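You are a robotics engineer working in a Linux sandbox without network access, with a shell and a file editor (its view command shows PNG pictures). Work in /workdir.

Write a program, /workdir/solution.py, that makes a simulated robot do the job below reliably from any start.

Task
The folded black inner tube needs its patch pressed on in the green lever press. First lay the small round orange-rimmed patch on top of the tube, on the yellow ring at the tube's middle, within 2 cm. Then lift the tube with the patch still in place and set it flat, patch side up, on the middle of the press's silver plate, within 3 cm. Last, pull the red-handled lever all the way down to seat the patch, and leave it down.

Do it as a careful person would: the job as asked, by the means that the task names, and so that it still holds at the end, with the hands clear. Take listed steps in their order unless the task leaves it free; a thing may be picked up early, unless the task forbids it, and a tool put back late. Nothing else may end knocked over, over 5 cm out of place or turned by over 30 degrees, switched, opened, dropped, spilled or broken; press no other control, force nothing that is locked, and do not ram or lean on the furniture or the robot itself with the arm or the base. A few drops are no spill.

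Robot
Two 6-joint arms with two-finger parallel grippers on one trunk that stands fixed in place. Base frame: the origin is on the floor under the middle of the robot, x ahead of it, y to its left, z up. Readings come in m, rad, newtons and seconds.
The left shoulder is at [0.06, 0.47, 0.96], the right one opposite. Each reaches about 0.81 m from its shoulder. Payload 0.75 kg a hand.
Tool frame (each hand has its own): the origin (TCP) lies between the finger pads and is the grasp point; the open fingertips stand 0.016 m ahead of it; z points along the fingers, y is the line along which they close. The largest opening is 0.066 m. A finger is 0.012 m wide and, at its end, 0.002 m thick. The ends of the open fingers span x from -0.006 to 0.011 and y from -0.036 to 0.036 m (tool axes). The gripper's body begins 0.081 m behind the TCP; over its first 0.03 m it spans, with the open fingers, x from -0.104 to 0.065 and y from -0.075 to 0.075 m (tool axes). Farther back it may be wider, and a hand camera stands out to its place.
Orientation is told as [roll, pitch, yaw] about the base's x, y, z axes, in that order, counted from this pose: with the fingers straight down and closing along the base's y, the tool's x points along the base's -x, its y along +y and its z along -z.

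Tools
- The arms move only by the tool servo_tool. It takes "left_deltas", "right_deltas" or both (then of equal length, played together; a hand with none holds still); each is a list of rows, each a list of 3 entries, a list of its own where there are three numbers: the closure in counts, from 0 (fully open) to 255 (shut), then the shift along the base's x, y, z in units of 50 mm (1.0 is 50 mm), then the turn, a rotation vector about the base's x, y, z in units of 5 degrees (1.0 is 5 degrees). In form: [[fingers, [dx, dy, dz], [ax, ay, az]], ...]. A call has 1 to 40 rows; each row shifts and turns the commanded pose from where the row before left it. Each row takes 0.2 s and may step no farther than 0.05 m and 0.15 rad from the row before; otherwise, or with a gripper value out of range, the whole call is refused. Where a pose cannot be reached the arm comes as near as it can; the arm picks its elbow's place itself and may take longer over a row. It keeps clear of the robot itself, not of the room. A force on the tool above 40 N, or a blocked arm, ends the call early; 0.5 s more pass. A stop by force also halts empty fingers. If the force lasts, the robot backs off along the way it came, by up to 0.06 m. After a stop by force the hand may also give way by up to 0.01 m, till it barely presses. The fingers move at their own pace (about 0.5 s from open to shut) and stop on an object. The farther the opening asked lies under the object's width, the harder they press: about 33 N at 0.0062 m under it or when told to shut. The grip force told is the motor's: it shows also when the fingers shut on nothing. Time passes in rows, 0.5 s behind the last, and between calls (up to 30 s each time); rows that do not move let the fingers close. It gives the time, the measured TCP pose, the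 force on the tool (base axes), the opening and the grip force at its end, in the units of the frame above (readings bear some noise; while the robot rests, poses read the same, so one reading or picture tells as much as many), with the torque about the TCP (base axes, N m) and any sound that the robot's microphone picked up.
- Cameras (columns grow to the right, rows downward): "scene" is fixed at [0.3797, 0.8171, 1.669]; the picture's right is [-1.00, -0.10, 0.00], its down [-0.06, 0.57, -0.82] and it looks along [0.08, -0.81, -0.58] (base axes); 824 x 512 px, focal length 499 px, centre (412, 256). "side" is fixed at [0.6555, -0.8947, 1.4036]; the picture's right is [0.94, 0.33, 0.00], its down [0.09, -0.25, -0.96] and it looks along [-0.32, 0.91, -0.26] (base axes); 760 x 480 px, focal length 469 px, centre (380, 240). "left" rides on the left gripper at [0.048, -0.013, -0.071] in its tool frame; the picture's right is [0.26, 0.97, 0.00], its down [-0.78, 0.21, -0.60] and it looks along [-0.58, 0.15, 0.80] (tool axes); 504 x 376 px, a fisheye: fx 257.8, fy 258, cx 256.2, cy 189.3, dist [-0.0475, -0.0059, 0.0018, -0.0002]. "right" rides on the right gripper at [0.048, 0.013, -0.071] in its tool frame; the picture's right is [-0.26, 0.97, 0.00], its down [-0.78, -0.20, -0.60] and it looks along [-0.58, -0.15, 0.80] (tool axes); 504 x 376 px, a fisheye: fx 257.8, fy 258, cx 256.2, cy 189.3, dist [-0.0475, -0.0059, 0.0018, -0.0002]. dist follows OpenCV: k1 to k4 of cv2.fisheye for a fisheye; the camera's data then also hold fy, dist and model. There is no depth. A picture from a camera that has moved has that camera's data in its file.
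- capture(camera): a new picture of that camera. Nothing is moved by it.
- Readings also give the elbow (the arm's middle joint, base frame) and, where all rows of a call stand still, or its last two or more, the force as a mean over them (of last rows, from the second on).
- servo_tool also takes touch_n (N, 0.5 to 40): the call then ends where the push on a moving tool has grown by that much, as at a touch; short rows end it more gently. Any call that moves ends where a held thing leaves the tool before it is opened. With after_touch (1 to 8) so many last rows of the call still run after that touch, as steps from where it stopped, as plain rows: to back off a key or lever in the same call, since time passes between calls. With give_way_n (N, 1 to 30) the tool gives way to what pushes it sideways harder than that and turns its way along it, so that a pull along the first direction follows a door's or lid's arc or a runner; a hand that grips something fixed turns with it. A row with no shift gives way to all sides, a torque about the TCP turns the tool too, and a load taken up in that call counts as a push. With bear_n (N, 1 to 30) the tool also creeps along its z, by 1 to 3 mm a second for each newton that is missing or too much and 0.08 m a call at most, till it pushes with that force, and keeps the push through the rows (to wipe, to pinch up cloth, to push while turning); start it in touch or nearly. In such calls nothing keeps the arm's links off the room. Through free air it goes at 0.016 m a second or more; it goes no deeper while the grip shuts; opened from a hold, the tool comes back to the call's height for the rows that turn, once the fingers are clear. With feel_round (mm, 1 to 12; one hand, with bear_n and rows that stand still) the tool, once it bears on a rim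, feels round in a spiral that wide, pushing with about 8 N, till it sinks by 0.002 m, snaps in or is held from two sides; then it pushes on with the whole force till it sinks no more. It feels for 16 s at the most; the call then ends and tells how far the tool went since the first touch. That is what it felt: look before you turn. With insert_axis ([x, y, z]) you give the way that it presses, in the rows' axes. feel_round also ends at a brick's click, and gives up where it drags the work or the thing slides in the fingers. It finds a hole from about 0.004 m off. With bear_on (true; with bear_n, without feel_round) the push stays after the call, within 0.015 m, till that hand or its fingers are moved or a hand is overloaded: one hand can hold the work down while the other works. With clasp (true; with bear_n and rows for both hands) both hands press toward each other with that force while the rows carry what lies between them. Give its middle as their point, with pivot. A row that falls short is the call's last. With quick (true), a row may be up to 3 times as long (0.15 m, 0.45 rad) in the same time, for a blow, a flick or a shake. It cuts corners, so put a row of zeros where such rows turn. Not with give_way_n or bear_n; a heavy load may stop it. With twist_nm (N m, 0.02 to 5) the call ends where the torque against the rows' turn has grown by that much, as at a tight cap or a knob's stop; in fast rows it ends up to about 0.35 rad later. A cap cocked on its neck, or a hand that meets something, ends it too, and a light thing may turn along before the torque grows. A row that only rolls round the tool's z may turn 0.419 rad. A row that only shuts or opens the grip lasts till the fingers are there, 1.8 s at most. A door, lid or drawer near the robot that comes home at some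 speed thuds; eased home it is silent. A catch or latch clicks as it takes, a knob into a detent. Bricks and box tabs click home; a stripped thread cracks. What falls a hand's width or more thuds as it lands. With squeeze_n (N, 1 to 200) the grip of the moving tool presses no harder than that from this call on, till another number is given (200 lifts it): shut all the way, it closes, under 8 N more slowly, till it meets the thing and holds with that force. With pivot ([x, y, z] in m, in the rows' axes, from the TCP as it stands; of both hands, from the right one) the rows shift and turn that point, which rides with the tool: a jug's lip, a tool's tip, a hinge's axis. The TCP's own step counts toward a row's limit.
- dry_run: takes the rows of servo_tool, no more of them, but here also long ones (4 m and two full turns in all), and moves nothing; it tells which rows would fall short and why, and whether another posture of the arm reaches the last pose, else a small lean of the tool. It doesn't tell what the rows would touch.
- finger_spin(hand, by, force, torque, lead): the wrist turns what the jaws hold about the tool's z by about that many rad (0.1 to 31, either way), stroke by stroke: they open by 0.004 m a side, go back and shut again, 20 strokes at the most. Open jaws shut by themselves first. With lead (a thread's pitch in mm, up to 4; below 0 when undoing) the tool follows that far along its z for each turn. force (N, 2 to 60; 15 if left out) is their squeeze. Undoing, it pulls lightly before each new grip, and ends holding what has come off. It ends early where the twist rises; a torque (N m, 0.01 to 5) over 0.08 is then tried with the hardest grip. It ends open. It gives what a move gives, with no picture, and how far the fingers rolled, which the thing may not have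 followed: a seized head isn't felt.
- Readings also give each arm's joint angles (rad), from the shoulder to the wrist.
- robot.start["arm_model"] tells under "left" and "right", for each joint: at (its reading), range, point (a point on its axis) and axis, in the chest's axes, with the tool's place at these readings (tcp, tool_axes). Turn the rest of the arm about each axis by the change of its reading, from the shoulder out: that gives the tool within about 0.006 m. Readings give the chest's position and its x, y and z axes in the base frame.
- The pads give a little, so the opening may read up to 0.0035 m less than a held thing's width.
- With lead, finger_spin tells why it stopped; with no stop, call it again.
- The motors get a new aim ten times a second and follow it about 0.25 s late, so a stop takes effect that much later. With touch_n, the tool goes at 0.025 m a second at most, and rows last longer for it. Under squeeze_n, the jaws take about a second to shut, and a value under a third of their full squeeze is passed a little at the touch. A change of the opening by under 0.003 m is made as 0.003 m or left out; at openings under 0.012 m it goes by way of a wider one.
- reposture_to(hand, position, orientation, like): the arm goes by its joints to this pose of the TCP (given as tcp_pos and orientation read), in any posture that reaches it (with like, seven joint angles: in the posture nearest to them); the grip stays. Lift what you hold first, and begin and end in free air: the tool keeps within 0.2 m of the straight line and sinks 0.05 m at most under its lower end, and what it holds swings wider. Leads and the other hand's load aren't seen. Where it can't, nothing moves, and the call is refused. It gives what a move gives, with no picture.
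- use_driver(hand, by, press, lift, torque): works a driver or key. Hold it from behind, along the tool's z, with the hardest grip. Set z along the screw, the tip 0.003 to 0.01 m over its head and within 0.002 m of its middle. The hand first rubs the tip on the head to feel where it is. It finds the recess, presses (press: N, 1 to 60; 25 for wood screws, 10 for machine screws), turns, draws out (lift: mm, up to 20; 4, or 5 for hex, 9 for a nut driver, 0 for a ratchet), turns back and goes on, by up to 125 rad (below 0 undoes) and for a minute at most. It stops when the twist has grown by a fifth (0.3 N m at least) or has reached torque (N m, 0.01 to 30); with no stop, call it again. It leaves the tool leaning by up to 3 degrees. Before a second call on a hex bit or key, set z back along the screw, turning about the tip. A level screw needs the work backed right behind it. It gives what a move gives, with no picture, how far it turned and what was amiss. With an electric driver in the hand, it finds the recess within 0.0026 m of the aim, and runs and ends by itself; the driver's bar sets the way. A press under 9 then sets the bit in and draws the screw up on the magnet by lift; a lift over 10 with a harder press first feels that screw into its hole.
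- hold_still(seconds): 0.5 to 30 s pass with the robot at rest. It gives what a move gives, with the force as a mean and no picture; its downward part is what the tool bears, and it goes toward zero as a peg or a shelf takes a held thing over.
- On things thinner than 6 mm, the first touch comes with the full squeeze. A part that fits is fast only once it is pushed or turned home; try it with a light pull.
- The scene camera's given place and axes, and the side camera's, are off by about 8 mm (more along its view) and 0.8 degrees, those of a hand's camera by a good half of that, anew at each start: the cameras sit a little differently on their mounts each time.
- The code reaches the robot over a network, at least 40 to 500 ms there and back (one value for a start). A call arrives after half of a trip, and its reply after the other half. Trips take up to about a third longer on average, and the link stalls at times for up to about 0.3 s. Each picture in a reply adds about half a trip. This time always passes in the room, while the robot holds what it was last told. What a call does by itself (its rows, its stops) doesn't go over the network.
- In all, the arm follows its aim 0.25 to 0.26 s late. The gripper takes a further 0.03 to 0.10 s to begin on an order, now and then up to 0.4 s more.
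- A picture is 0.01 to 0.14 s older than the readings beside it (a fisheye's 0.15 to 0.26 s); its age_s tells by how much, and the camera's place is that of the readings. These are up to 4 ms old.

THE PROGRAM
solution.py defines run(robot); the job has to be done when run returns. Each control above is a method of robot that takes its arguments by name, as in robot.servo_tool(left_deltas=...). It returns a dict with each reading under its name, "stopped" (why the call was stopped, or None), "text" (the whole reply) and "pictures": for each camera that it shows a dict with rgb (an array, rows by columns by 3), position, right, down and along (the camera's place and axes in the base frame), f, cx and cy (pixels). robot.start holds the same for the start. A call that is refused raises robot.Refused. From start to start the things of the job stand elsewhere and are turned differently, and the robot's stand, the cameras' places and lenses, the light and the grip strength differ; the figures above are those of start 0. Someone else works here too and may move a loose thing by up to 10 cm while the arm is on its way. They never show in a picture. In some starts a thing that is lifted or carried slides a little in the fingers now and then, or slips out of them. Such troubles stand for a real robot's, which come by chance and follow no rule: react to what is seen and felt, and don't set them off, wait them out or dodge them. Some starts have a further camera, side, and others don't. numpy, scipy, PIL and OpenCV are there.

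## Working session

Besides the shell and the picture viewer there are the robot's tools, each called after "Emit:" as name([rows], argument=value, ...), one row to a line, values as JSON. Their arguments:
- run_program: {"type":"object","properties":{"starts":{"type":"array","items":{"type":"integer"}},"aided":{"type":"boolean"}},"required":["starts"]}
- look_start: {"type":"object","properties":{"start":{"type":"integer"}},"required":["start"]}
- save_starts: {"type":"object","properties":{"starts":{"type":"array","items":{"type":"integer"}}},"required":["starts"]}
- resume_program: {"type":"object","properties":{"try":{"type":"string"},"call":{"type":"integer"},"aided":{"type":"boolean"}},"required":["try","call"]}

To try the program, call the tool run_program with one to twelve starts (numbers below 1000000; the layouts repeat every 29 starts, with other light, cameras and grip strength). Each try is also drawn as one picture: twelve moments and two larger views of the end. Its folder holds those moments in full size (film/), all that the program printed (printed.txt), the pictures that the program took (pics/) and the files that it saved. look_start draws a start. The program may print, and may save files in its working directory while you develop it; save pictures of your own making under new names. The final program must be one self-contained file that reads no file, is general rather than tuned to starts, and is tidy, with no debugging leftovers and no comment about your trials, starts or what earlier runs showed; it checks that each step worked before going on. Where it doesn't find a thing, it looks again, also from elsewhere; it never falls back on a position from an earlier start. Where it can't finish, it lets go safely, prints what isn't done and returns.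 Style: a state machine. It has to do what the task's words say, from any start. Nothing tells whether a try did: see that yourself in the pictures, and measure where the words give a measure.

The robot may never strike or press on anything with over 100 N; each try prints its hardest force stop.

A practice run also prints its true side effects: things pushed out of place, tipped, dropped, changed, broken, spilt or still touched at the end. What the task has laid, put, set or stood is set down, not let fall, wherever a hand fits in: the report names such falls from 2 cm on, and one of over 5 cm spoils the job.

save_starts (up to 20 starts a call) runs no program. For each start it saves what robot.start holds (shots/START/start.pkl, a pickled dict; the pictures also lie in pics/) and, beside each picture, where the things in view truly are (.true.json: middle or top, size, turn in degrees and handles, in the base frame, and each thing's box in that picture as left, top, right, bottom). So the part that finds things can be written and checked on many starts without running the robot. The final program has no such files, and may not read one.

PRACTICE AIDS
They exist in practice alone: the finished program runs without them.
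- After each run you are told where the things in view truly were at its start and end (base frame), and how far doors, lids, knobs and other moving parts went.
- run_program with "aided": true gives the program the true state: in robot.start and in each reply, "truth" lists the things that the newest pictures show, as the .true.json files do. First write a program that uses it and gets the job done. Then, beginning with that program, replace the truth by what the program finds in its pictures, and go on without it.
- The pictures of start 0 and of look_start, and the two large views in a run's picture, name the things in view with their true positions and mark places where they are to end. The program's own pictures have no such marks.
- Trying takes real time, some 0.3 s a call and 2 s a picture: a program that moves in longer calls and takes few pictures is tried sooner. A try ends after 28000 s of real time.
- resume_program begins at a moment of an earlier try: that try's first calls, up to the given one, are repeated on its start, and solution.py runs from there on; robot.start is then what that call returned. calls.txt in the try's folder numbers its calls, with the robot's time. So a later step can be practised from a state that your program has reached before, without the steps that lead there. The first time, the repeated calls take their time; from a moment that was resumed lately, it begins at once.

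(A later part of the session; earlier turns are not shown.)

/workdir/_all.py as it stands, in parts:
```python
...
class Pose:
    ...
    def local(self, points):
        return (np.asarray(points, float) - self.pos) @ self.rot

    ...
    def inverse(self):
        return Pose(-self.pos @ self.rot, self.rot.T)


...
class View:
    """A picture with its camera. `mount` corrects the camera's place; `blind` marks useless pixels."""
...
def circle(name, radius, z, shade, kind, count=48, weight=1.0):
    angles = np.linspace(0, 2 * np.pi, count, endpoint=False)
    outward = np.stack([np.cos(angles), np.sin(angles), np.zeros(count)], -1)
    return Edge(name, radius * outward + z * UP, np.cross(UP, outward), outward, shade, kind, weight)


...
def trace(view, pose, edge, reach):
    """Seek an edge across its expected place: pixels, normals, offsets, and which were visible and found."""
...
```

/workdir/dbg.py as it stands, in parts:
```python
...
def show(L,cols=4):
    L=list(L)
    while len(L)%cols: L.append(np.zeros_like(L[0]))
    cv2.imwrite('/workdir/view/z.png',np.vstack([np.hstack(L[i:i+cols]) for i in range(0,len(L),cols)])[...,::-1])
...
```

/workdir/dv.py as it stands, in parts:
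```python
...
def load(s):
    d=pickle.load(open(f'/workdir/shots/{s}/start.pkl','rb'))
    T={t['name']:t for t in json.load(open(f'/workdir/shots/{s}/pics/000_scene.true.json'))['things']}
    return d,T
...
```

```bash
cd /workdir && cat src/70_job.py; cat trace.py xlog.py mk.sh lib.py
```

```text
# ---------------------------------------------------------------- the job

LEVER_TILT = np.radians(100)     # fingers a little upward: the arm stays bent, and the pull runs along them
HANDLE_DEPTH = 0.017             # of the handle's middle behind the grasp point
MOST_VISITS = 24                 # to any one state


class Failed(Exception):
    """The job cannot go on."""


class Job:
    """A state machine: each state is a method that returns the next state, or None at the end."""

    def __init__(self, robot):
        self.robot, self.world = robot, World()
        self.arms = [Arm(robot, side) for side in ("left", "right")]
        self.cameras = [name for name in ("scene", "side") if name in robot.start["pictures"]]
        self.arm = None              # the arm that is away from home
        self.load = None             # the thing being worked on
        self.plan = None             # how it is to be carried
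        self.hold = None             # its pose in the tool's frame while it is held
        self.hinge = None            # of the lever, as the hand on its handle reckons it
        self.lever_down = False

    def run(self):
        state, visits = self.survey, Counter()
        try:
            while state is not None:
                visits[state] += 1
                if visits[state] > MOST_VISITS:
                    raise Failed(f"too many attempts at '{state.__name__}'")
                try:
                    state = state()
                except Stopped:
                    state = self.recover
        except (Failed, self.robot.Refused) as reason:
            self.give_up(reason)

    # ------------------------------------------------------------ finding out

    def survey(self):
        """Seek what is not found yet with the fixed cameras."""
        world = self.world
        for view in self.fixed_views():
            if world.press.pose is None:
                world.press.pose = find_press(view)
            for thing in (world.tube, world.patch, world.tub):
                if world.press.pose is not None and thing.pose is None:
                    world.sight(thing, view)
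            if not world.missing():
                return self.decide
        return self.search_press if world.press.pose is None else self.search_bench

    def search_press(self):
        """Seek the press with the hands' cameras, from close to their homes."""
        for arm, swerve in product(self.arms, np.radians([-20, -45, 0, 20, 45])):
            self.use(arm)
            arm.go(Pose(arm.home.pos + [-0.06, 0, 0.05], grip_rotation(swerve, np.radians(50))))
            view = arm.look()
            seen = find_press(view)
            if seen is not None:
                self.world.put(self.world.press, arm.align(view, seen, BENCH_Z + PLATE_RISE), arm)
                return self.survey
        raise Failed("the press is not to be seen")

    def search_bench(self):
        """Look the bench over with the hands' cameras."""
        world = self.world
        for x, y in [(-0.03, -0.22), (-0.03, -0.35), (0.0, -0.05), (0.1, -0.25), (0.0, 0.1)]:
            place = world.press.pose.at([x, y, -PLATE_RISE])
            for arm in [self.arm] if self.hold else self.nearest_arms(place):
                for vantage in vantages(world, arm, place)[:1]:
                    self.look_from(arm, vantage)
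                    if not world.missing():
                        return self.decide
        raise Failed(" and ".join(thing.name for thing in world.missing()) + " not to be seen")

    def decide(self):
        """Choose the first step that is not done yet."""
        world = self.world
        if self.hold:
            return self.carry
        self.load = next((load for load in (world.patch, world.tube) if not world.in_place(load)), None)
        if self.load is None:
            return self.grip_lever
        self.plan = plan_carry(world, self.arms, self.load)
        if self.plan is None and self.load.seen_by is not None:
            raise Failed(f"no arm can bring the {self.load.name} to its place")
        self.use(self.plan.arm if self.plan else self.nearest_arms(self.load.pose.pos)[0])
        return self.pick if self.load.seen_by is self.arm else self.inspect

    def inspect(self):
        """Look at the load from above, and if need be from other sides."""
        world, load = self.world, self.load
        wanted = {load, world.patch} if world.on_tube(world.patch.pose.pos) else {load}
        for vantage in vantages(world, self.arm, load.pose.pos):
            wanted -= set(self.look_from(self.arm, vantage))
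            if not wanted:
                return self.decide
        for thing in wanted:
            world.put(thing, None)
        return self.survey

    # ------------------------------------------------------------ carrying the patch and the tube

    def pick(self):
        """Steer the fingers onto the load, grip it and lift it."""
        world, arm, load = self.world, self.arm, self.load
        planned = load.pose.pos
        self.travel(stand_off(load.grasp(load.pose, self.plan.rot), HOVER), load)
        stages, stage = [(0.025, 0.012), (0.01, 0.004), (0.0, 0.0035)], None
        for _ in range(9):
            if not world.sight(load, arm.look(), arm, align=True) or flat(load.pose.pos - planned) > 0.03:
                return self.withdraw
            grasp = load.grasp(load.pose, self.plan.rot)
            if stage is None:
                arm.set_opening(load.opening)
                stage = 0
            else:
                distance, allowed = stages[stage]
                miss = arm.pose.at(TIP) - stand_off(grasp, distance).at(TIP)
                if flat(miss) > allowed:
                    stage = min(stage, 1)
                elif distance > 0:
                    stage += 1
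                elif miss[2] < 0.0015 + 0.5 * load.grip[2]:
                    return self.lift
            distance = stages[stage][0]
            arm.go(stand_off(grasp, distance) if distance else grasp.plus(-load.bear * UP), speed=0.05)
        return self.withdraw

    def lift(self):
        """Close the fingers and raise the load."""
        arm, load = self.arm, self.load
        arm.set_opening(0.0, squeeze_n=load.squeeze)
        if not self.holding():
            return self.withdraw
        self.hold = arm.pose.inverse() @ load.pose
        rise = carry_height(self.world, load) - load.pose.pos[2]
        arm.go(arm.pose.plus(rise * UP), speed=0.04, within=0.005)
        return self.carry

    def carry(self):
        """Bring the held load over its goal, or over a place from which another grasp takes it on."""
        world, arm, load = self.world, self.arm, self.load
        if not self.check_hold():
            return self.withdraw
        places = [self.plan.end.pos] if self.plan.relay else [world.goal(load)]
        leg = plan_placing(world, arm, load, arm.pose, self.hold, places[0], WORST_COST)
        if leg.arm is None or flat(places[0] - self.plan.end.pos) > 0.2:
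            legs = (plan_placing(world, arm, load, arm.pose, self.hold, place, WORST_COST)
                    for place in relay_places(world, self.arms, load, 20) + relay_places(world, [arm], load, 5))
            leg = next((replace(leg, relay=True) for leg in legs if leg.arm), None)
            if leg is None:
                raise Failed(f"there is no place within reach for the {load.name}")
        self.plan = replace(leg, relay=leg.relay or self.plan.relay)
        arm.go(*leg.path, speed=0.06)
        return self.set_down

    def set_down(self):
        """Lower the load, steering by what it is to lie on, and let go."""
        world, arm, load = self.world, self.arm, self.load
        base = world.base(load)
        for height in (0.007, -0.004):
            if not self.check_hold():
                return self.withdraw
            if not self.plan.relay:
                if base is world.tube and base not in self.seen:
                    world.put(base, None)
                    return self.survey
                if flat(world.goal(load) - self.plan.end.pos) > 0.02:
                    return self.carry
                self.plan.end.pos = world.goal(load)
            arm.go(self.plan.end.plus(height * UP) @ self.hold.inverse(), speed=0.03, within=max(height, 0.006))
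        return self.withdraw

    def withdraw(self):
        """Open the hand and draw it clear."""
        arm, load = self.arm, self.load
        if self.hold:
            pose = arm.pose @ self.hold
            self.world.put(load, Pose.level([*pose.pos[:2], self.world.height(load, pose.pos)], pose.yaw))
        self.hold, load.seen_by = None, None
        arm.set_opening(load.opening, squeeze_n=200)
        clear = HOVER - (arm.pose.at(TIP)[2] - load.pose.at(load.grip)[2])
        arm.go(stand_off(arm.pose, max(clear, 0.01)), speed=0.05, within=0.01)
        arm.set_opening(FULL_OPENING)
        return self.inspect

    def recover(self):
        """After a stop, back away from whatever was met."""
        arm, world = self.arm, self.world
        if self.hold and not self.holding():
            return self.withdraw
        arm.go(arm.pose.plus([-0.025, 0.0, 0.0 if self.hold else 0.015]), speed=0.04)
        if self.hold or world.missing():
            return self.survey
        arm.set_opening(FULL_OPENING)
        return self.inspect if self.load else self.decide

    # ------------------------------------------------------------ the lever

    def grip_lever(self):
        """Steer the nearer hand onto the red handle and close it."""
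        world = self.world
        press, handle = world.press.pose, handle_pose(world.press.pose, world.lever)
        self.use(self.nearest_arms(handle.pos)[0])
        arm, rot = self.arm, grip_rotation(press.yaw, LEVER_TILT)

        def facing_handle(distance):
            return Pose(handle.pos + (HANDLE_DEPTH - distance) * rot[:, 2], rot)

        self.travel(facing_handle(0.14))
        for distance in (0.07, 0.0):
            for shift in ([0, 0, 0], [0.03, 0, -0.02], [0, 0.03, 0], [0, -0.06, 0]):
                if any(shift):
                    arm.go(arm.pose.shifted(shift))
                seen = find_handle(arm.look(), handle, 0.08)
                if seen is not None:
                    break
            else:
                raise Failed("the lever's handle is not to be seen")
            handle = Pose(seen.pos, handle.rot)
            arm.go(facing_handle(distance), speed=0.06, within=0.004)
        arm.set_opening(0.0, squeeze_n=200)
        self.hinge = handle.pos + press.rot @ (HINGE - handle_at(world.lever)[0])
        return self.pull_lever if arm.opening > HANDLE_RADIUS else self.release_lever

    def pull_lever(self):
        """Draw the handle along its arc, stroke by stroke, until it goes no farther."""
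        world, arm = self.world, self.arm
        axis, stalls = -world.press.pose.rot[:, 1], 0
        while stalls < (2 if world.lever > LEVER_TRAVEL - np.radians(3) else 4) and arm.opening > HANDLE_RADIUS:
            stroke = np.radians(5 if world.lever < LEVER_TRAVEL - np.radians(8) else 2.5)
            start, radial = arm.pose, unit(arm.pose.pos - self.hinge)
            give = np.clip(0.0003 * (arm.force @ radial), -0.005, 0.005) * radial
            end = Pose(start.swung(self.hinge, turn(stroke * axis)).pos + give, start.rot)
            arm.play(between([start, end], 0.007, 0.1))
            gain = np.arcsin(np.cross(radial, unit(arm.pose.pos - self.hinge)) @ axis)
            world.lever += gain
            stalls = stalls + 1 if gain < np.radians(0.8) else 0
            if world.lever > LEVER_TRAVEL + np.radians(6):
                break
        self.lever_down = arm.opening > HANDLE_RADIUS and stalls > 0 and world.lever > LEVER_TRAVEL - np.radians(5)
        world.lever = np.clip(world.lever, 0.0, LEVER_TRAVEL)
        return self.release_lever

    def release_lever(self):
        """Let go of the handle and draw back."""
        self.arm.set_opening(FULL_OPENING)
        self.arm.go(self.arm.pose.shifted([0, 0, -0.11]), speed=0.06)
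        return self.check_lever if self.lever_down else self.grip_lever

    def check_lever(self):
        """With the hands clear, see that the lever has stayed down."""
        world = self.world
        self.use(None)
        for view in self.fixed_views():
            angle = lever_angle(view, world.press.pose)
            if angle is not None:
                if angle < LEVER_TRAVEL - np.radians(12):
                    world.lever, self.lever_down = angle, False
                    return self.grip_lever
                break
        print("Done: the patch is on the tube, the tube is on the plate and the lever is down.")
        return None

    def give_up(self, reason):
        """Set down what is held, take the hand away and tell what is left undone."""
        world, arm = self.world, self.arm
        try:
            if self.hold:
                held = (arm.pose @ self.hold).pos
                arm.go(arm.pose.plus((world.height(self.load, held) - held[2]) * UP), speed=0.03, within=0.005)
            if arm is not None:
                arm.set_opening(FULL_OPENING)
                arm.go(arm.pose.shifted([0, 0, -HOVER]), speed=0.05)
                self.hold = None
                self.use(None)
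        except (Stopped, self.robot.Refused):
            print("The hand could not be taken home.")
        known = not world.missing()
        steps = {"the patch is not on the ring": known and world.in_place(world.patch),
                 "the tube is not on the plate": known and world.in_place(world.tube),
                 "the lever is not down": self.lever_down}
        print(f"Not finished ({reason}): " + ", ".join(step for step, done in steps.items() if not done) + ".")

    # ------------------------------------------------------------ helpers

    def fixed_views(self):
        return (View(self.robot.capture(camera=name)["pictures"][name]) for name in self.cameras)

    def nearest_arms(self, place):
        return sorted(self.arms, key=lambda arm: flat(place - arm.shoulder))

    def use(self, arm):
        """Make this the working arm; the other one goes home first."""
        if self.arm not in (None, arm):
            self.travel(self.arm.home)
        self.arm = arm

    def travel(self, end, load=None):
        """Move the working hand to a pose, round whatever stands in the way."""
        arm, world = self.arm, self.world
        path = [end]
        if world.press.pose is not None:
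            _, path = route(world, arm, arm.pose, end, hand_body(arm.opening), world.obstacles(load, wary=1.8))
        arm.go(*path)

    def look_from(self, arm, vantage):
        self.use(arm)
        self.travel(vantage)
        return self.world.observe(self.look(), arm, self.load if self.hold else None)

    def look(self):
        """The working hand's view, with what the held load covers left out."""
        view = self.arm.look()
        if self.hold:
            view.hide((self.arm.pose @ self.hold).at(self.load.rim[:, :3]), 8)
        return view

    def holding(self):
        return self.load.widths[0] < self.arm.opening < self.load.widths[1]

    def check_hold(self):
        """Whether the load is still in the hand. Also notes how it sits there, and what lies around."""
        world, arm, load = self.world, self.arm, self.load
        if not self.holding():
            return False
        view = arm.look()
        expected = arm.pose @ self.hold
        seen = load.find(view, expected, 0.03)
        if seen is not None and np.linalg.norm(seen.at(load.grip) - expected.at(load.grip)) < 0.025:
            self.hold = arm.pose.inverse() @ (seen if load is world.tube else Pose(seen.pos, expected.rot))
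        view.hide((arm.pose @ self.hold).at(load.rim[:, :3]), 8)
        self.seen = [thing for thing in [world.base(load)] if world.sight(thing, view, arm, align=True)]
        return True


def run(robot):
    Job(robot).run()

# ---- dev only
import time as _time
_run=run
def run(robot):
    rec=Rec(robot); job=Job(rec); rec.notes=[]
    N={'patch':'tube patch','tube':'folded inner tube','press':'vulcaniser plate'}
    def tnow():
        for n,k,r in reversed(rec.log):
            if 't' in r: return r['t']
    def say(*a): print('%3d %5.1f'%(len(rec.log)-1,tnow()),*a)
    def wrapstate(name):
        f=getattr(Job,name)
        def g(self):
            x=''
            if name in('pick','carry') and self.plan: x='%s %s tilt %d az %d cost %.2f %s'%(self.load.name,self.arm.side,round(np.degrees(np.arccos(-self.plan.rot[2,2]))),np.degrees(bearing(self.plan.rot[:,2])),self.plan.cost,'RELAY' if self.plan.relay else '')
            if name=='withdraw': x='w %.1f'%(self.arm.opening*1e3)
            if name=='release_lever': x='angle %.1f down %s'%(np.degrees(self.world.lever),self.lever_down)
            if name not in ('decide',): say(name.upper(),x)
            try: return f(self)
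            except Stopped as e: say('  STOPPED',str(e)[:90]); raise
        g.__name__=name; setattr(Job,name,g)
    for n in 'survey search_press search_bench decide inspect pick lift carry set_down withdraw recover grip_lever pull_lever release_lever check_lever'.split(): wrapstate(n)
    _s=World.sight
    def sight(self,thing,view,arm=None,align=False):
        guess=thing.pose; cam=view.camera; ok=_s(self,thing,view,arm,align)
        rec.notes.append((len(rec.log)-1,thing.name,ok,guess and (guess.pos,guess.rot),(cam.pos,cam.rot),(view.camera.pos,view.camera.rot),ok and (thing.pose.pos,thing.pose.rot),np.packbits(view.blind>0)))
        if not ok:
            if VERBOSE or align: say('   no',thing.name)
            return ok
        t=rec.T.get(N.get(thing.name)); x=''
        if t: x='err %s'%mm(thing.pose.pos[:2]-np.array(t.get('top') or t['centre'])[:2])
        if align:
            x+=' armerr %s %s'%(np.round(arm.error.pos*1e3).tolist(),dg(rotvec(arm.error.rot)))
            if isinstance(thing,Load):
                F=Pose.level(thing.pose.at(thing.grip) if not job.hold else thing.pose.pos,bearing(arm.pose.normal)); x+=' tip %s'%mm(F.local(arm.pose.at(TIP)))
        if job.hold and align: x+=' held-goal %s tilt %.1f'%(mm((arm.pose@job.hold).pos-self.goal(job.load)),np.degrees((arm.pose@job.hold).tilt))
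        if VERBOSE or align: say('   saw',thing.name,x)
        return ok
    World.sight=sight
    try: job.run()
    finally:
        w=job.world
        if not w.missing(): print('believed misses',mm(flat(w.patch.pose.pos-w.goal(w.patch))),mm(flat(w.tube.pose.pos-w.goal(w.tube))),'mounts',[a.mount and mm(a.mount.pos) for a in job.arms])
        rec.save(); pickle.dump(rec.notes,open('notes.pkl','wb'))
VERBOSE=False

import pickle
class Rec:
    """dev: records every reply"""
    def __init__(s,robot): s._r=robot; s.start=robot.start; s.Refused=robot.Refused; s.log=[('start',{},robot.start)]; s.T={}; s._t(robot.start)
    def _t(s,r):
        for t in r.get('truth') or []: s.T[t['name']]=t
    def __getattr__(s,n):
        f=getattr(s._r,n)
        def g(**k):
            r=f(**k); s.log.append((n,k,r)); s._t(r); return r
        return g
    def save(s): pickle.dump(s.log,open('log.pkl','wb'))
def mm(v): return np.round(np.asarray(v)*1e3,1).tolist()
def dg(v): return np.round(np.degrees(v),1).tolist()
cd /workdir; cat src/*.py xlog.py trace.py > solution.py; python3 -c "import ast;ast.parse(open('solution.py').read())"
import glob as _g
exec(compile(''.join(open(f).read() for f in sorted(_g.glob('/workdir/src/*.py'))),'/workdir/_all.py','exec'))
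open('/workdir/_all.py','w').write(''.join(open(f).read() for f in sorted(_g.glob('/workdir/src/*.py'))))
```

```bash
cd /workdir && ls runs runs/009_start0 runs/009_start0/pics | head -150; cat runs/009_start0/printed.txt; cat dbg.py sheet.py dv.py
```

```text
runs:
003_start4
004_start13
005_start14
005_start17
006_start14
007_start12
007_start2
007_start3
007_start7
008_start12
008_start2
008_start3
008_start7
009_start0

runs/009_start0:
calls.txt
film
film.png
log.pkl
notes.pkl
pics
printed.txt
solution.py

runs/009_start0/pics:
000_left.json
000_left.png
000_right.json
000_right.png
000_scene.json
000_scene.png
000_side.json
000_side.png
001_scene.json
001_scene.png
004_right.json
004_right.png
006_right.json
006_right.png
009_right.json
009_right.png
012_right.json
012_right.png
014_right.json
014_right.png
016_right.json
016_right.png
026_right.json
026_right.png
029_right.json
029_right.png
032_right.json
032_right.png
034_right.json
034_right.png
037_right.json
037_right.png
042_right.json
042_right.png
044_right.json
044_right.png
047_right.json
047_right.png
055_right.json
055_right.png
060_left.json
060_left.png
063_left.json
063_left.png
066_left.json
066_left.png
068_left.json
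068_left.png
071_left.json
071_left.png
073_left.json
073_left.png
075_left.json
075_left.png
078_left.json
078_left.png
080_left.json
080_left.png
085_left.json
085_left.png
088_left.json
088_left.png
089_left.json
089_left.png
091_left.json
091_left.png
092_left.json
092_left.png
095_left.json
095_left.png
097_left.json
097_left.png
098_left.json
098_left.png
101_left.json
101_left.png
104_left.json
104_left.png
111_left.json
111_left.png
114_left.json
114_left.png
116_left.json
116_left.png
118_left.json
118_left.png
119_scene.json
119_scene.png
120_side.json
120_side.png
122_left.json
122_left.png
126_right.json
126_right.png
129_right.json
129_right.png
133_left.json
133_left.png
135_left.json
135_left.png
139_right.json
139_right.png
142_right.json
142_right.png
146_left.json
146_left.png
148_left.json
148_left.png
  0   0.0 SURVEY 
  1   0.0 INSPECT 
  3   5.8    saw tube err [-12.7, 2.9] armerr [5.0, -1.0, -6.0] [0.2, 2.3, -0.1] tip [-91.2, -262.4, 85.6]
  3   5.8 PICK patch right tilt 38 az 29 cost 0.09 
  5   8.2    saw patch err [-13.9, 1.4] armerr [11.0, 2.0, -0.0] [-0.6, 2.7, 0.5] tip [-11.5, 1.6, 34.4]
  8  10.8    saw patch err [-13.4, 1.4] armerr [10.0, 2.0, -1.0] [-0.5, 2.5, 0.4] tip [-9.0, -1.3, 23.0]
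 10  12.4    saw patch err [-14.4, 0.9] armerr [12.0, 2.0, -2.0] [-0.4, 3.1, 0.4] tip [-9.3, -1.2, -0.6]
 12  14.1    saw patch err [-12.9, 0.7] armerr [11.0, 1.0, -1.0] [-0.3, 2.8, 0.3] tip [-5.0, 0.9, 2.8]
 14  15.6    saw patch err [-12.3, 0.2] armerr [11.0, 1.0, -1.0] [-0.2, 2.8, 0.2] tip [0.3, 1.6, -1.2]
 14  15.6 LIFT 
 17  21.3 CARRY patch right tilt 38 az 29 cost 0.09 
 17  21.3 WITHDRAW w 0.0
 20  25.2 INSPECT 
 22  27.4    saw tube err [-14.1, 3.2] armerr [6.0, 1.0, -5.0] [-0.2, 2.2, 0.2] tip [-107.2, -256.0, 112.5]
 22  27.4 PICK patch right tilt 38 az 30 cost 0.08 
 24  30.1    saw patch err [-14.5, 1.2] armerr [12.0, 2.0, -0.0] [-0.6, 2.6, 0.5] tip [-21.5, -2.3, 34.3]
 27  32.9    saw patch err [-13.1, 1.2] armerr [11.0, 1.0, -1.0] [-0.4, 2.6, 0.3] tip [-13.1, -1.9, 22.4]
 29  34.6    saw patch err [-12.8, 1.0] armerr [11.0, 1.0, -1.0] [-0.4, 2.6, 0.4] tip [-4.0, 1.2, 10.1]
 31  36.3    saw patch err [-12.2, 0.4] armerr [11.0, 1.0, -1.0] [-0.3, 2.7, 0.3] tip [1.0, 1.4, 0.1]
 31  36.3 LIFT 
 34  41.8 CARRY patch right tilt 38 az 30 cost 0.08 
 35  41.8    no tube
 36  46.4 SET_DOWN 
 37  46.4    saw tube err [-9.7, 0.5] armerr [8.0, 1.0, -3.0] [-0.2, 2.2, 0.2] tip [4.0, 0.9, 29.4] held-goal [0.6, 1.3, 29.5] tilt 1.2
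 39  48.6    saw tube err [-8.6, 2.5] armerr [6.0, 1.0, -2.0] [-0.2, 1.4, 0.2] tip [3.0, 0.8, 12.9] held-goal [-0.5, 0.4, 12.9] tilt 1.5
 40  50.7 WITHDRAW w 41.8
 44  56.1 INSPECT 
 46  57.9    saw tube err [-6.6, 0.7] armerr [7.0, -1.0, -3.0] [0.2, 1.9, -0.1] tip [-133.3, -56.6, 112.0]
 47  66.0 INSPECT 
 49  71.5    saw tube err [16.0, 15.0] armerr [-1.0, 14.0, 0.0] [-4.1, -0.5, 2.3] tip [-38.0, -62.2, 91.0]
 49  71.5 PICK tube left tilt 50 az -51 cost 0.39 
 51  76.7    saw tube err [28.0, 18.8] armerr [1.0, 14.0, -3.0] [-4.1, 1.3, 2.1] tip [-34.6, -11.5, 33.3]
 54  79.7    saw tube err [29.3, 17.2] armerr [1.0, 15.0, -1.0] [-4.2, 0.7, 2.3] tip [-13.3, 0.0, 14.5]
 56  81.5    saw tube err [29.0, 16.7] armerr [1.0, 15.0, 0.0] [-4.4, 0.2, 2.5] tip [-1.1, 4.1, 5.8]
 58  83.2    saw tube err [28.2, 16.5] armerr [1.0, 15.0, 0.0] [-4.3, 0.3, 2.4] tip [-0.7, 4.5, 5.5]
 60  84.7    saw tube err [28.5, 17.2] armerr [1.0, 15.0, -0.0] [-4.4, 0.5, 2.5] tip [-0.4, -1.0, 7.8]
 62  86.3    saw tube err [28.8, 16.3] armerr [1.0, 15.0, 0.0] [-4.2, 0.1, 2.3] tip [-0.0, -2.0, -0.8]
 64  88.0    saw tube err [28.6, 17.1] armerr [1.0, 15.0, 0.0] [-4.3, 0.3, 2.4] tip [-1.7, -1.3, 9.7]
 66  89.9    saw tube err [28.8, 16.8] armerr [0.0, 15.0, 0.0] [-4.2, 0.0, 2.3] tip [-0.2, -0.3, 0.6]
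 66  89.9 LIFT 
 69  94.6 CARRY tube left tilt 50 az -51 cost 0.39 
 70  94.6    no press
 71  99.5 SET_DOWN 
 72  99.5    saw press err [-19.6, 45.1] armerr [3.0, 14.0, 12.0] [-4.0, -3.2, 2.1] held-goal [30.8, -22.2, 25.7] tilt 8.0
 72  99.5 CARRY tube left tilt 51 az -51 cost 0.12 
 73  99.5    saw press err [-54.2, 35.7] armerr [2.0, 12.0, 10.0] [-3.2, -2.9, 1.1] held-goal [65.3, -15.9, 27.6] tilt 6.9
 74 104.5 SET_DOWN 
 75 104.5    saw press err [-39.3, 51.4] armerr [6.0, 13.0, 12.0] [-3.4, -2.6, 1.2] held-goal [-17.4, -11.6, 14.7] tilt 0.6
 75 104.5 CARRY tube left tilt 53 az 25 cost 0.43 
 76 104.5    saw press err [-80.0, 45.1] armerr [5.0, 12.0, 13.0] [-3.1, -2.8, 0.9] held-goal [24.2, -6.1, 15.1] tilt 0.7
 77 107.9 SET_DOWN 
 78 107.9    no press
 80 109.8    saw press err [-91.0, 62.4] armerr [7.0, 14.0, 13.0] [-3.9, -2.4, 1.7] held-goal [12.2, -16.0, 7.2] tilt 0.8
 80 109.8 CARRY tube left tilt 47 az 21 cost 0.07 
 81 109.8    saw press err [-91.0, 62.1] armerr [7.0, 14.0, 13.0] [-3.8, -2.4, 1.6] held-goal [12.1, -15.7, 7.0] tilt 0.8
 82 113.0 SET_DOWN 
 83 113.0    saw press err [-96.5, 69.6] armerr [8.0, 15.0, 15.0] [-3.9, -2.6, 1.8] held-goal [0.6, -1.9, 10.5] tilt 2.2
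 86 116.0    saw press err [-98.5, 70.5] armerr [6.0, 14.0, 13.0] [-3.9, -2.5, 1.7] held-goal [0.5, -1.0, 10.4] tilt 0.4
 87 118.0 WITHDRAW w 6.7
 90 122.3 INSPECT 
 92 124.6    no tube
 92 124.6    saw press err [-57.3, 31.6] armerr [5.0, 15.0, -14.0] [-4.7, 1.2, 1.9]
 94 127.3    no tube
 94 127.3    saw press err [-45.3, 30.8] armerr [13.0, 11.0, -6.0] [-3.3, 2.3, 1.0]
 96 130.5    no tube
 96 130.5    saw press err [-107.8, 25.2] armerr [17.0, 20.0, 5.0] [-5.8, 1.5, 2.5]
 98 133.2    no tube
 98 133.2    no press
 98 133.2    no patch
 98 133.2 SURVEY 
100 133.2 SEARCH_BENCH 
102 138.1    no tube
102 138.1    saw press err [-19.9, 29.9] armerr [5.0, 15.0, 1.0] [-4.6, -1.4, 2.0]
105 149.6    no tube
105 149.6    saw press err [-28.3, -23.4] armerr [14.0, -9.0, 9.0] [2.5, 2.0, -1.3]
107 153.4    no tube
107 153.4    no press
107 153.4    no patch
110 164.6    no tube
110 164.6    no press
110 164.6    no patch
112 169.5    no tube
112 169.5    saw press err [-2.4, 34.6] armerr [8.0, 13.0, -7.0] [-4.2, 0.6, 1.7]
115 179.4    no tube
115 179.4    saw press err [-27.7, -29.6] armerr [17.0, -12.0, 15.0] [3.2, 1.6, -1.8]
117 183.1    no tube
117 183.1    saw press err [-7.4, -50.5] armerr [20.0, -3.0, 22.0] [0.6, 1.4, -0.2]
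120 194.6    no tube
120 194.6    saw press err [-15.5, 19.8] armerr [1.0, 12.0, -1.0] [-3.9, -2.4, 1.5]
122 201.0    no tube
122 201.0    saw press err [5.6, 25.9] armerr [14.0, 8.0, -7.0] [-2.9, 2.2, 0.6]
Not finished (tube and patch not to be seen): the patch is not on the ring, the tube is not on the plate, the lever is not down.
from lib import *
def overlay(v,items,centre=None,half=70,size=380,label=''):
    """items: (pose, model)"""
    c=v.project(items[0][0].pos) if centre is None else centre
    k=size/(2*half); M=np.array([[k,0,-(c[0]-half)*k],[0,k,-(c[1]-half)*k]])
    im=cv2.warpAffine(np.asarray(v.picture['rgb']),M,(size,size),flags=cv2.INTER_CUBIC)
    for pose,model in items:
        if pose is None: continue
        for e in model(pose.local(v.camera.pos)):
            uv,n,off,vis,f=trace(v,pose,e,3.4)
            for p,nn,o,vv,ff in zip(uv,n,off,vis,f):
                q=(p-c+half)*k
                cv2.circle(im,(int(q[0]),int(q[1])),1,(0,255,0) if ff and abs(o)<1.2 else (255,0,255) if vv else (0,0,255),-1)
    if v.fisheye: im=im[::-1,::-1].copy()
    cv2.putText(im,label,(3,14),0,.5,(0,255,255),1); return im
def show(L,cols=4):
    L=list(L)
    while len(L)%cols: L.append(np.zeros_like(L[0]))
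    cv2.imwrite('/workdir/view/z.png',np.vstack([np.hstack(L[i:i+cols]) for i in range(0,len(L),cols)])[...,::-1])
def fs(f): return ' '.join('%s %.2f/%.2f'%(k,f.found[k],f.shown[k]) for k in f.found)
import pickle
R0=np.diag([-1.,1.,-1.])
def toolpose(r,h): return Pose(np.array(r[h+'_tcp_pos']),Rotation.from_euler('xyz',r[h+'_orientation']).as_matrix()@R0)
def mount_of(pic,tool,w):
    v=View(pic); seen=fingertip_offset(v,tool,w)
    return None if seen is None else v.camera.inverse()@tool@seen.inverse()@v.camera
def handview(pic,tool,w,mount):
    v=View(pic,mount)
    for hull in finger_hulls(w): v.hide(tool.at(hull))
    return v
def resid(v,pose,model,reach=4):
    out={}
    for e in model(pose.local(v.camera.pos)):
        uv,n,off,vis,f=trace(v,pose,e,reach); out.setdefault(e.name,[]).extend(off[f])
    return {k:np.array(a) for k,a in out.items()}
def shots(run,h):
    """yield (index, view, tool, opening, truth) for hand pictures of a recorded run"""
    import glob
    L=pickle.load(open(glob.glob(f'/workdir/runs/{run}*')[0]+'/log.pkl','rb')); last=L[0][2]; items=[]; mounts=[]
    for i,(n,k,r) in enumerate(L):
        if h+'_tcp_pos' in r: last=r
        if h in r.get('pictures',{}): items.append((i,r,toolpose(last,h),last[h+'_gripper_width']))
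    mount=None
    for i,r,tool,w in items:
        if w>.045: mount=mount_of(r['pictures'][h],tool,w)
        if mount: break
    for i,r,tool,w in items[1:]:
        yield i,handview(r['pictures'][h],tool,w,mount),tool,w,{t['name']:t for t in r.get('truth',[])}
def rect(v,p,res=.0003,hx=.12,hy=.06):
    X,Y=np.meshgrid(np.arange(-hx,hx,res),np.arange(hy,-hy,-res)); uv=v.project(p.at(np.stack([X,Y,0*X],-1))).astype(np.float32)
    o=cv2.remap(np.asarray(v.picture['rgb']),uv[...,0],uv[...,1],cv2.INTER_CUBIC); return (255*(o/255.)**.7).astype(np.uint8)
import sys,cv2,numpy as np,glob,os
def sheet(files,cols=3,out='view/z.png',k=1.0):
    L=[]
    for f in files:
        im=cv2.imread(f)
        if im.shape[0]==376: im=im[::-1,::-1].copy()
        s=376*k/im.shape[0]; im=cv2.resize(im,None,fx=s,fy=s,interpolation=cv2.INTER_AREA if s<1 else cv2.INTER_CUBIC)
        W=int(504*k); H=int(376*k); o=np.zeros((H,W,3),np.uint8); x0=max(0,(im.shape[1]-W)//2); c=im[:H,x0:x0+W]; o[:c.shape[0],:c.shape[1]]=c
        cv2.putText(o,os.path.basename(f)[:-4],(4,16),0,.55,(0,255,255),2); L.append(o)
    while len(L)%cols: L.append(np.zeros_like(L[0]))
    cv2.imwrite(out,np.vstack([np.hstack(L[i:i+cols]) for i in range(0,len(L),cols)]))
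if __name__=='__main__':
    run=sys.argv[1]; cols=int(sys.argv[2]); k=float(sys.argv[3])
    fs=[]
    for pat in sys.argv[4:]: fs+=sorted(glob.glob(f'runs/{run}*/pics/{pat}.png'))
    sheet(fs,cols,k=k)
import pickle, json, cv2, numpy as np
def load(s):
    d=pickle.load(open(f'/workdir/shots/{s}/start.pkl','rb'))
    T={t['name']:t for t in json.load(open(f'/workdir/shots/{s}/pics/000_scene.true.json'))['things']}
    return d,T
def proj(p,P):
    R=np.array([p['right'],p['down'],p['along']]); q=(np.asarray(P)-p['position'])@R.T
    if p.get('model')=='fisheye':
        r=np.hypot(q[...,0],q[...,1]); th=np.arctan2(r,q[...,2]); k=p['dist']
        td=th*(1+k[0]*th**2+k[1]*th**4+k[2]*th**6+k[3]*th**8); s=td/np.maximum(r,1e-9)
        return np.stack([p['cx']+p['f']*s*q[...,0],p['cy']+p['fy']*s*q[...,1]],-1)
    return np.stack([p['cx']+p['f']*q[...,0]/q[...,2],p['cy']+p['f']*q[...,1]/q[...,2]],-1)
def top(p,c,z,hx,hy,res):
    xs=np.arange(hx[1],hx[0],-res)+c[0]; ys=np.arange(hy[1],hy[0],-res)+c[1]
    X,Y=np.meshgrid(xs,ys,indexing='ij'); uv=proj(p,np.stack([X,Y,np.full_like(X,z)],-1)).astype(np.float32)
    return cv2.remap(p['rgb'],uv[...,0],uv[...,1],cv2.INTER_CUBIC)
def rays(p,uv):
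    uv=np.asarray(uv,float)
    x=(uv[...,0]-p['cx'])/p['f']; y=(uv[...,1]-p['cy'])/p.get('fy',p['f'])
    if p.get('model')=='fisheye':
        td=np.hypot(x,y); th=td.copy(); k=p['dist']
        for _ in range(8): th=td/(1+k[0]*th**2+k[1]*th**4+k[2]*th**6+k[3]*th**8)
        s=np.sin(th)/np.maximum(td,1e-9); q=np.stack([x*s,y*s,np.cos(th)],-1)
    else:
        q=np.stack([x,y,np.ones_like(x)],-1); q/=np.linalg.norm(q,axis=-1,keepdims=True)
    return q@np.array([p['right'],p['down'],p['along']])
```

```bash
cd /workdir && python3 sheet.py 009 4 0.9 '055_right' '060_left' '063_left' '080_left' '085_left' '088_left' '089_left' '091_left' '092_left' '095_left' '101_left' '111_left' '114_left' '116_left' '122_left' '126_right'
```

```text
(no output)
```

View /workdir/view/z.png

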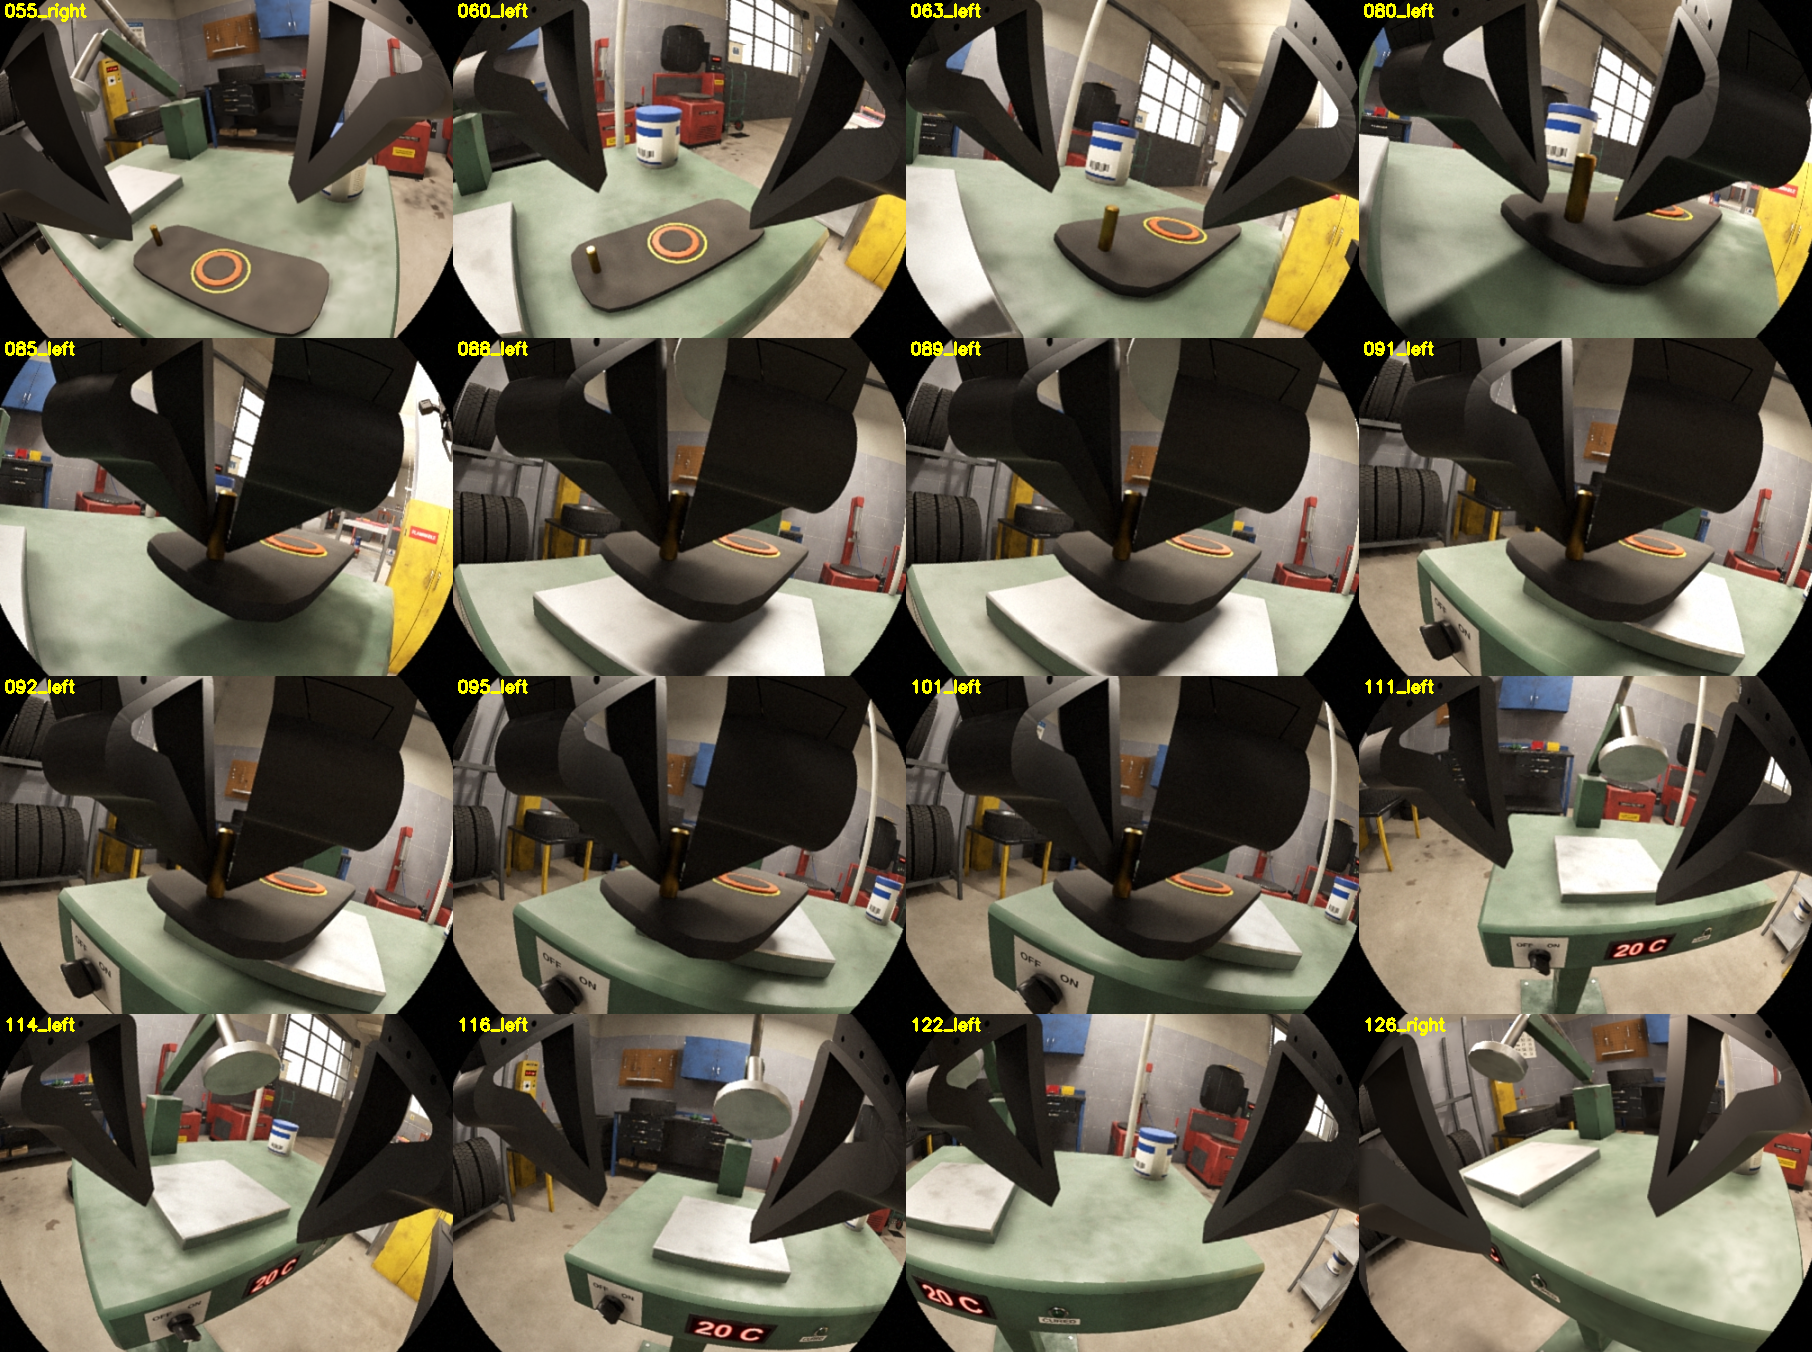

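View /workdir/runs/009_start0/film.png

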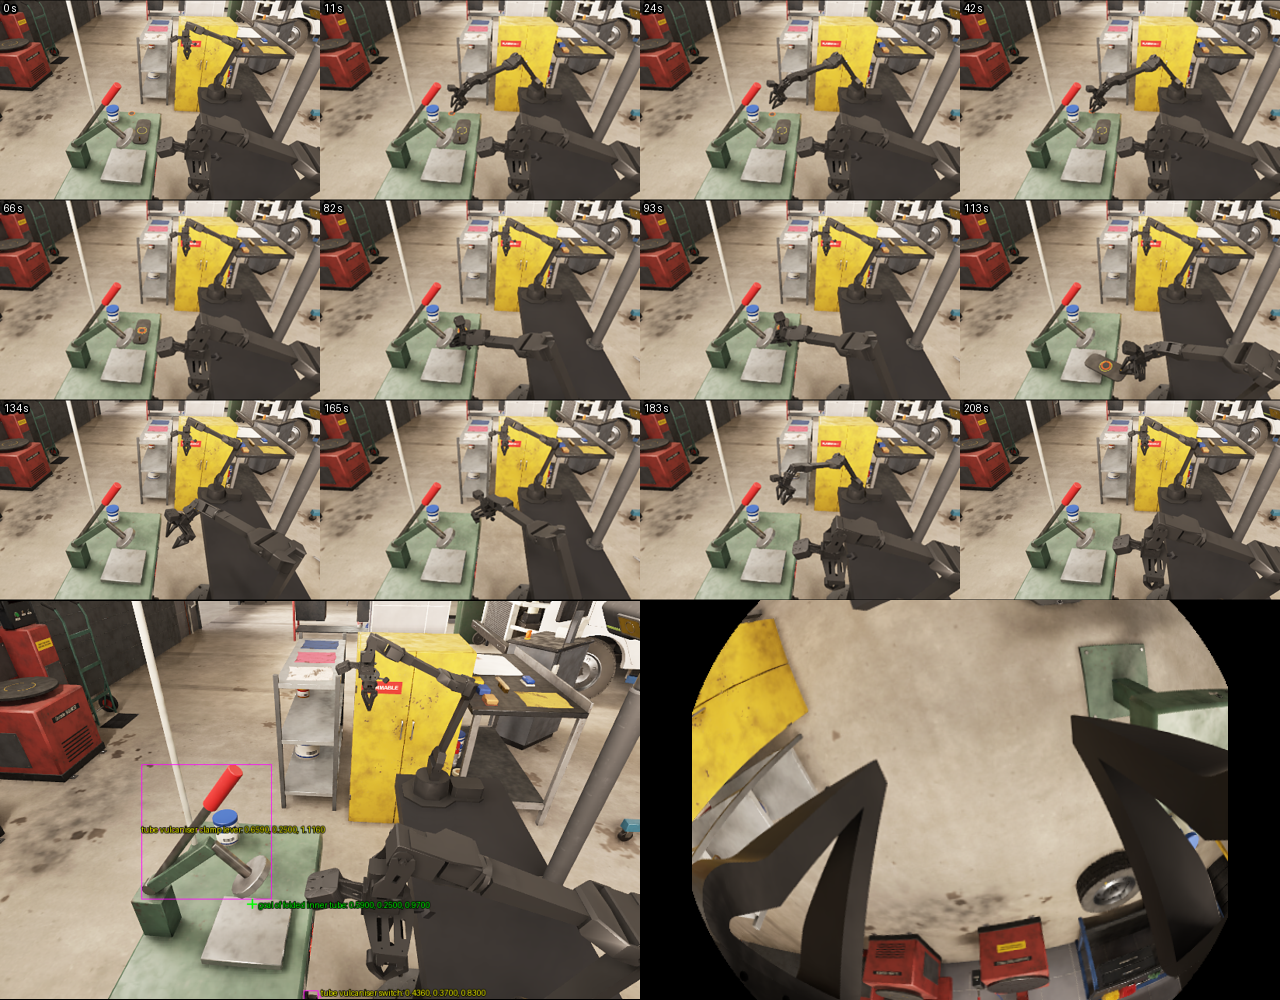

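```bash
cd /workdir && cat > nv.py <<'E'
from dbg import *
import glob,sys
def notes(run,name=None):
    d=glob.glob(f'/workdir/runs/{run}*')[0]
    L=pickle.load(open(d+'/log.pkl','rb')); N=pickle.load(open(d+'/notes.pkl','rb'))
    T={}
    for idx,nm,ok,guess,cam,cam2,res,blind in N:
        if name and nm!=name: continue
        r=L[idx][2]
        if not r.get('pictures'): continue
        pic=list(r['pictures'].values())[0]
        v=View(pic); v.camera=Pose(*cam); v.blind=np.unpackbits(blind)[:v.blind.size].reshape(v.blind.shape).astype(np.float32)
        T={}
        for n,k,rr in L[:idx+1]:
            for t in rr.get('truth') or []: T[t['name']]=t
        yield dict(idx=idx,name=nm,ok=ok,guess=guess and Pose(*guess),view=v,cam2=Pose(*cam2),res=res and Pose(*res),T=T,cam=list(r['pictures'])[0])
def full(v,items,label='',k=1.0):
    im=np.asarray(v.picture['rgb']).copy()
    im[v.blind>0]=(im[v.blind>0]*0.6+np.array([0,0,60])).astype(np.uint8)
    im=cv2.resize(im,None,fx=k,fy=k,interpolation=cv2.INTER_CUBIC)
    for pose,model,col in items:
        if pose is None or pose is False: continue
        for e in model(pose.local(v.camera.pos)):
            uv,n,off,vis,f=trace(v,pose,e,3.4)
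            for p,o,vv,ff in zip(uv,off,vis,f):
                q=np.clip(p*k,-999,3000)
                cv2.circle(im,(int(q[0]),int(q[1])),1,col or ((0,255,0) if ff and abs(o)<1.6 else (255,0,255) if vv else (0,0,255)),-1)
    if v.fisheye: im=im[::-1,::-1].copy()
    cv2.putText(im,label,(3,14),0,.5,(0,255,255),2); return im
if __name__=='__main__':
    M={'press':plate_model,'tube':tube_model,'patch':patch_model}
    run,name=sys.argv[1:3]; lo,hi=(int(a) for a in sys.argv[3:5]); ims=[]
    for n in notes(run,name):
        if not(lo<=n['idx']<=hi) or not n['view'].fisheye: continue
        v=n['view']; g=n['guess']
        if g is not None and n['ok']: g=Pose(*(lambda p:(p.pos,p.rot))(n['cam2']@v.camera.inverse()@g))
        v.camera=n['cam2']
        ims.append(full(v,[(g,M[name],(255,255,0)),(n['res'],M[name],None)],'%d %s'%(n['idx'],n['ok'])))
    print(len(ims)); show(ims[:16],4)
E
python3 nv.py 009 press 0 112
```

```text
23
```

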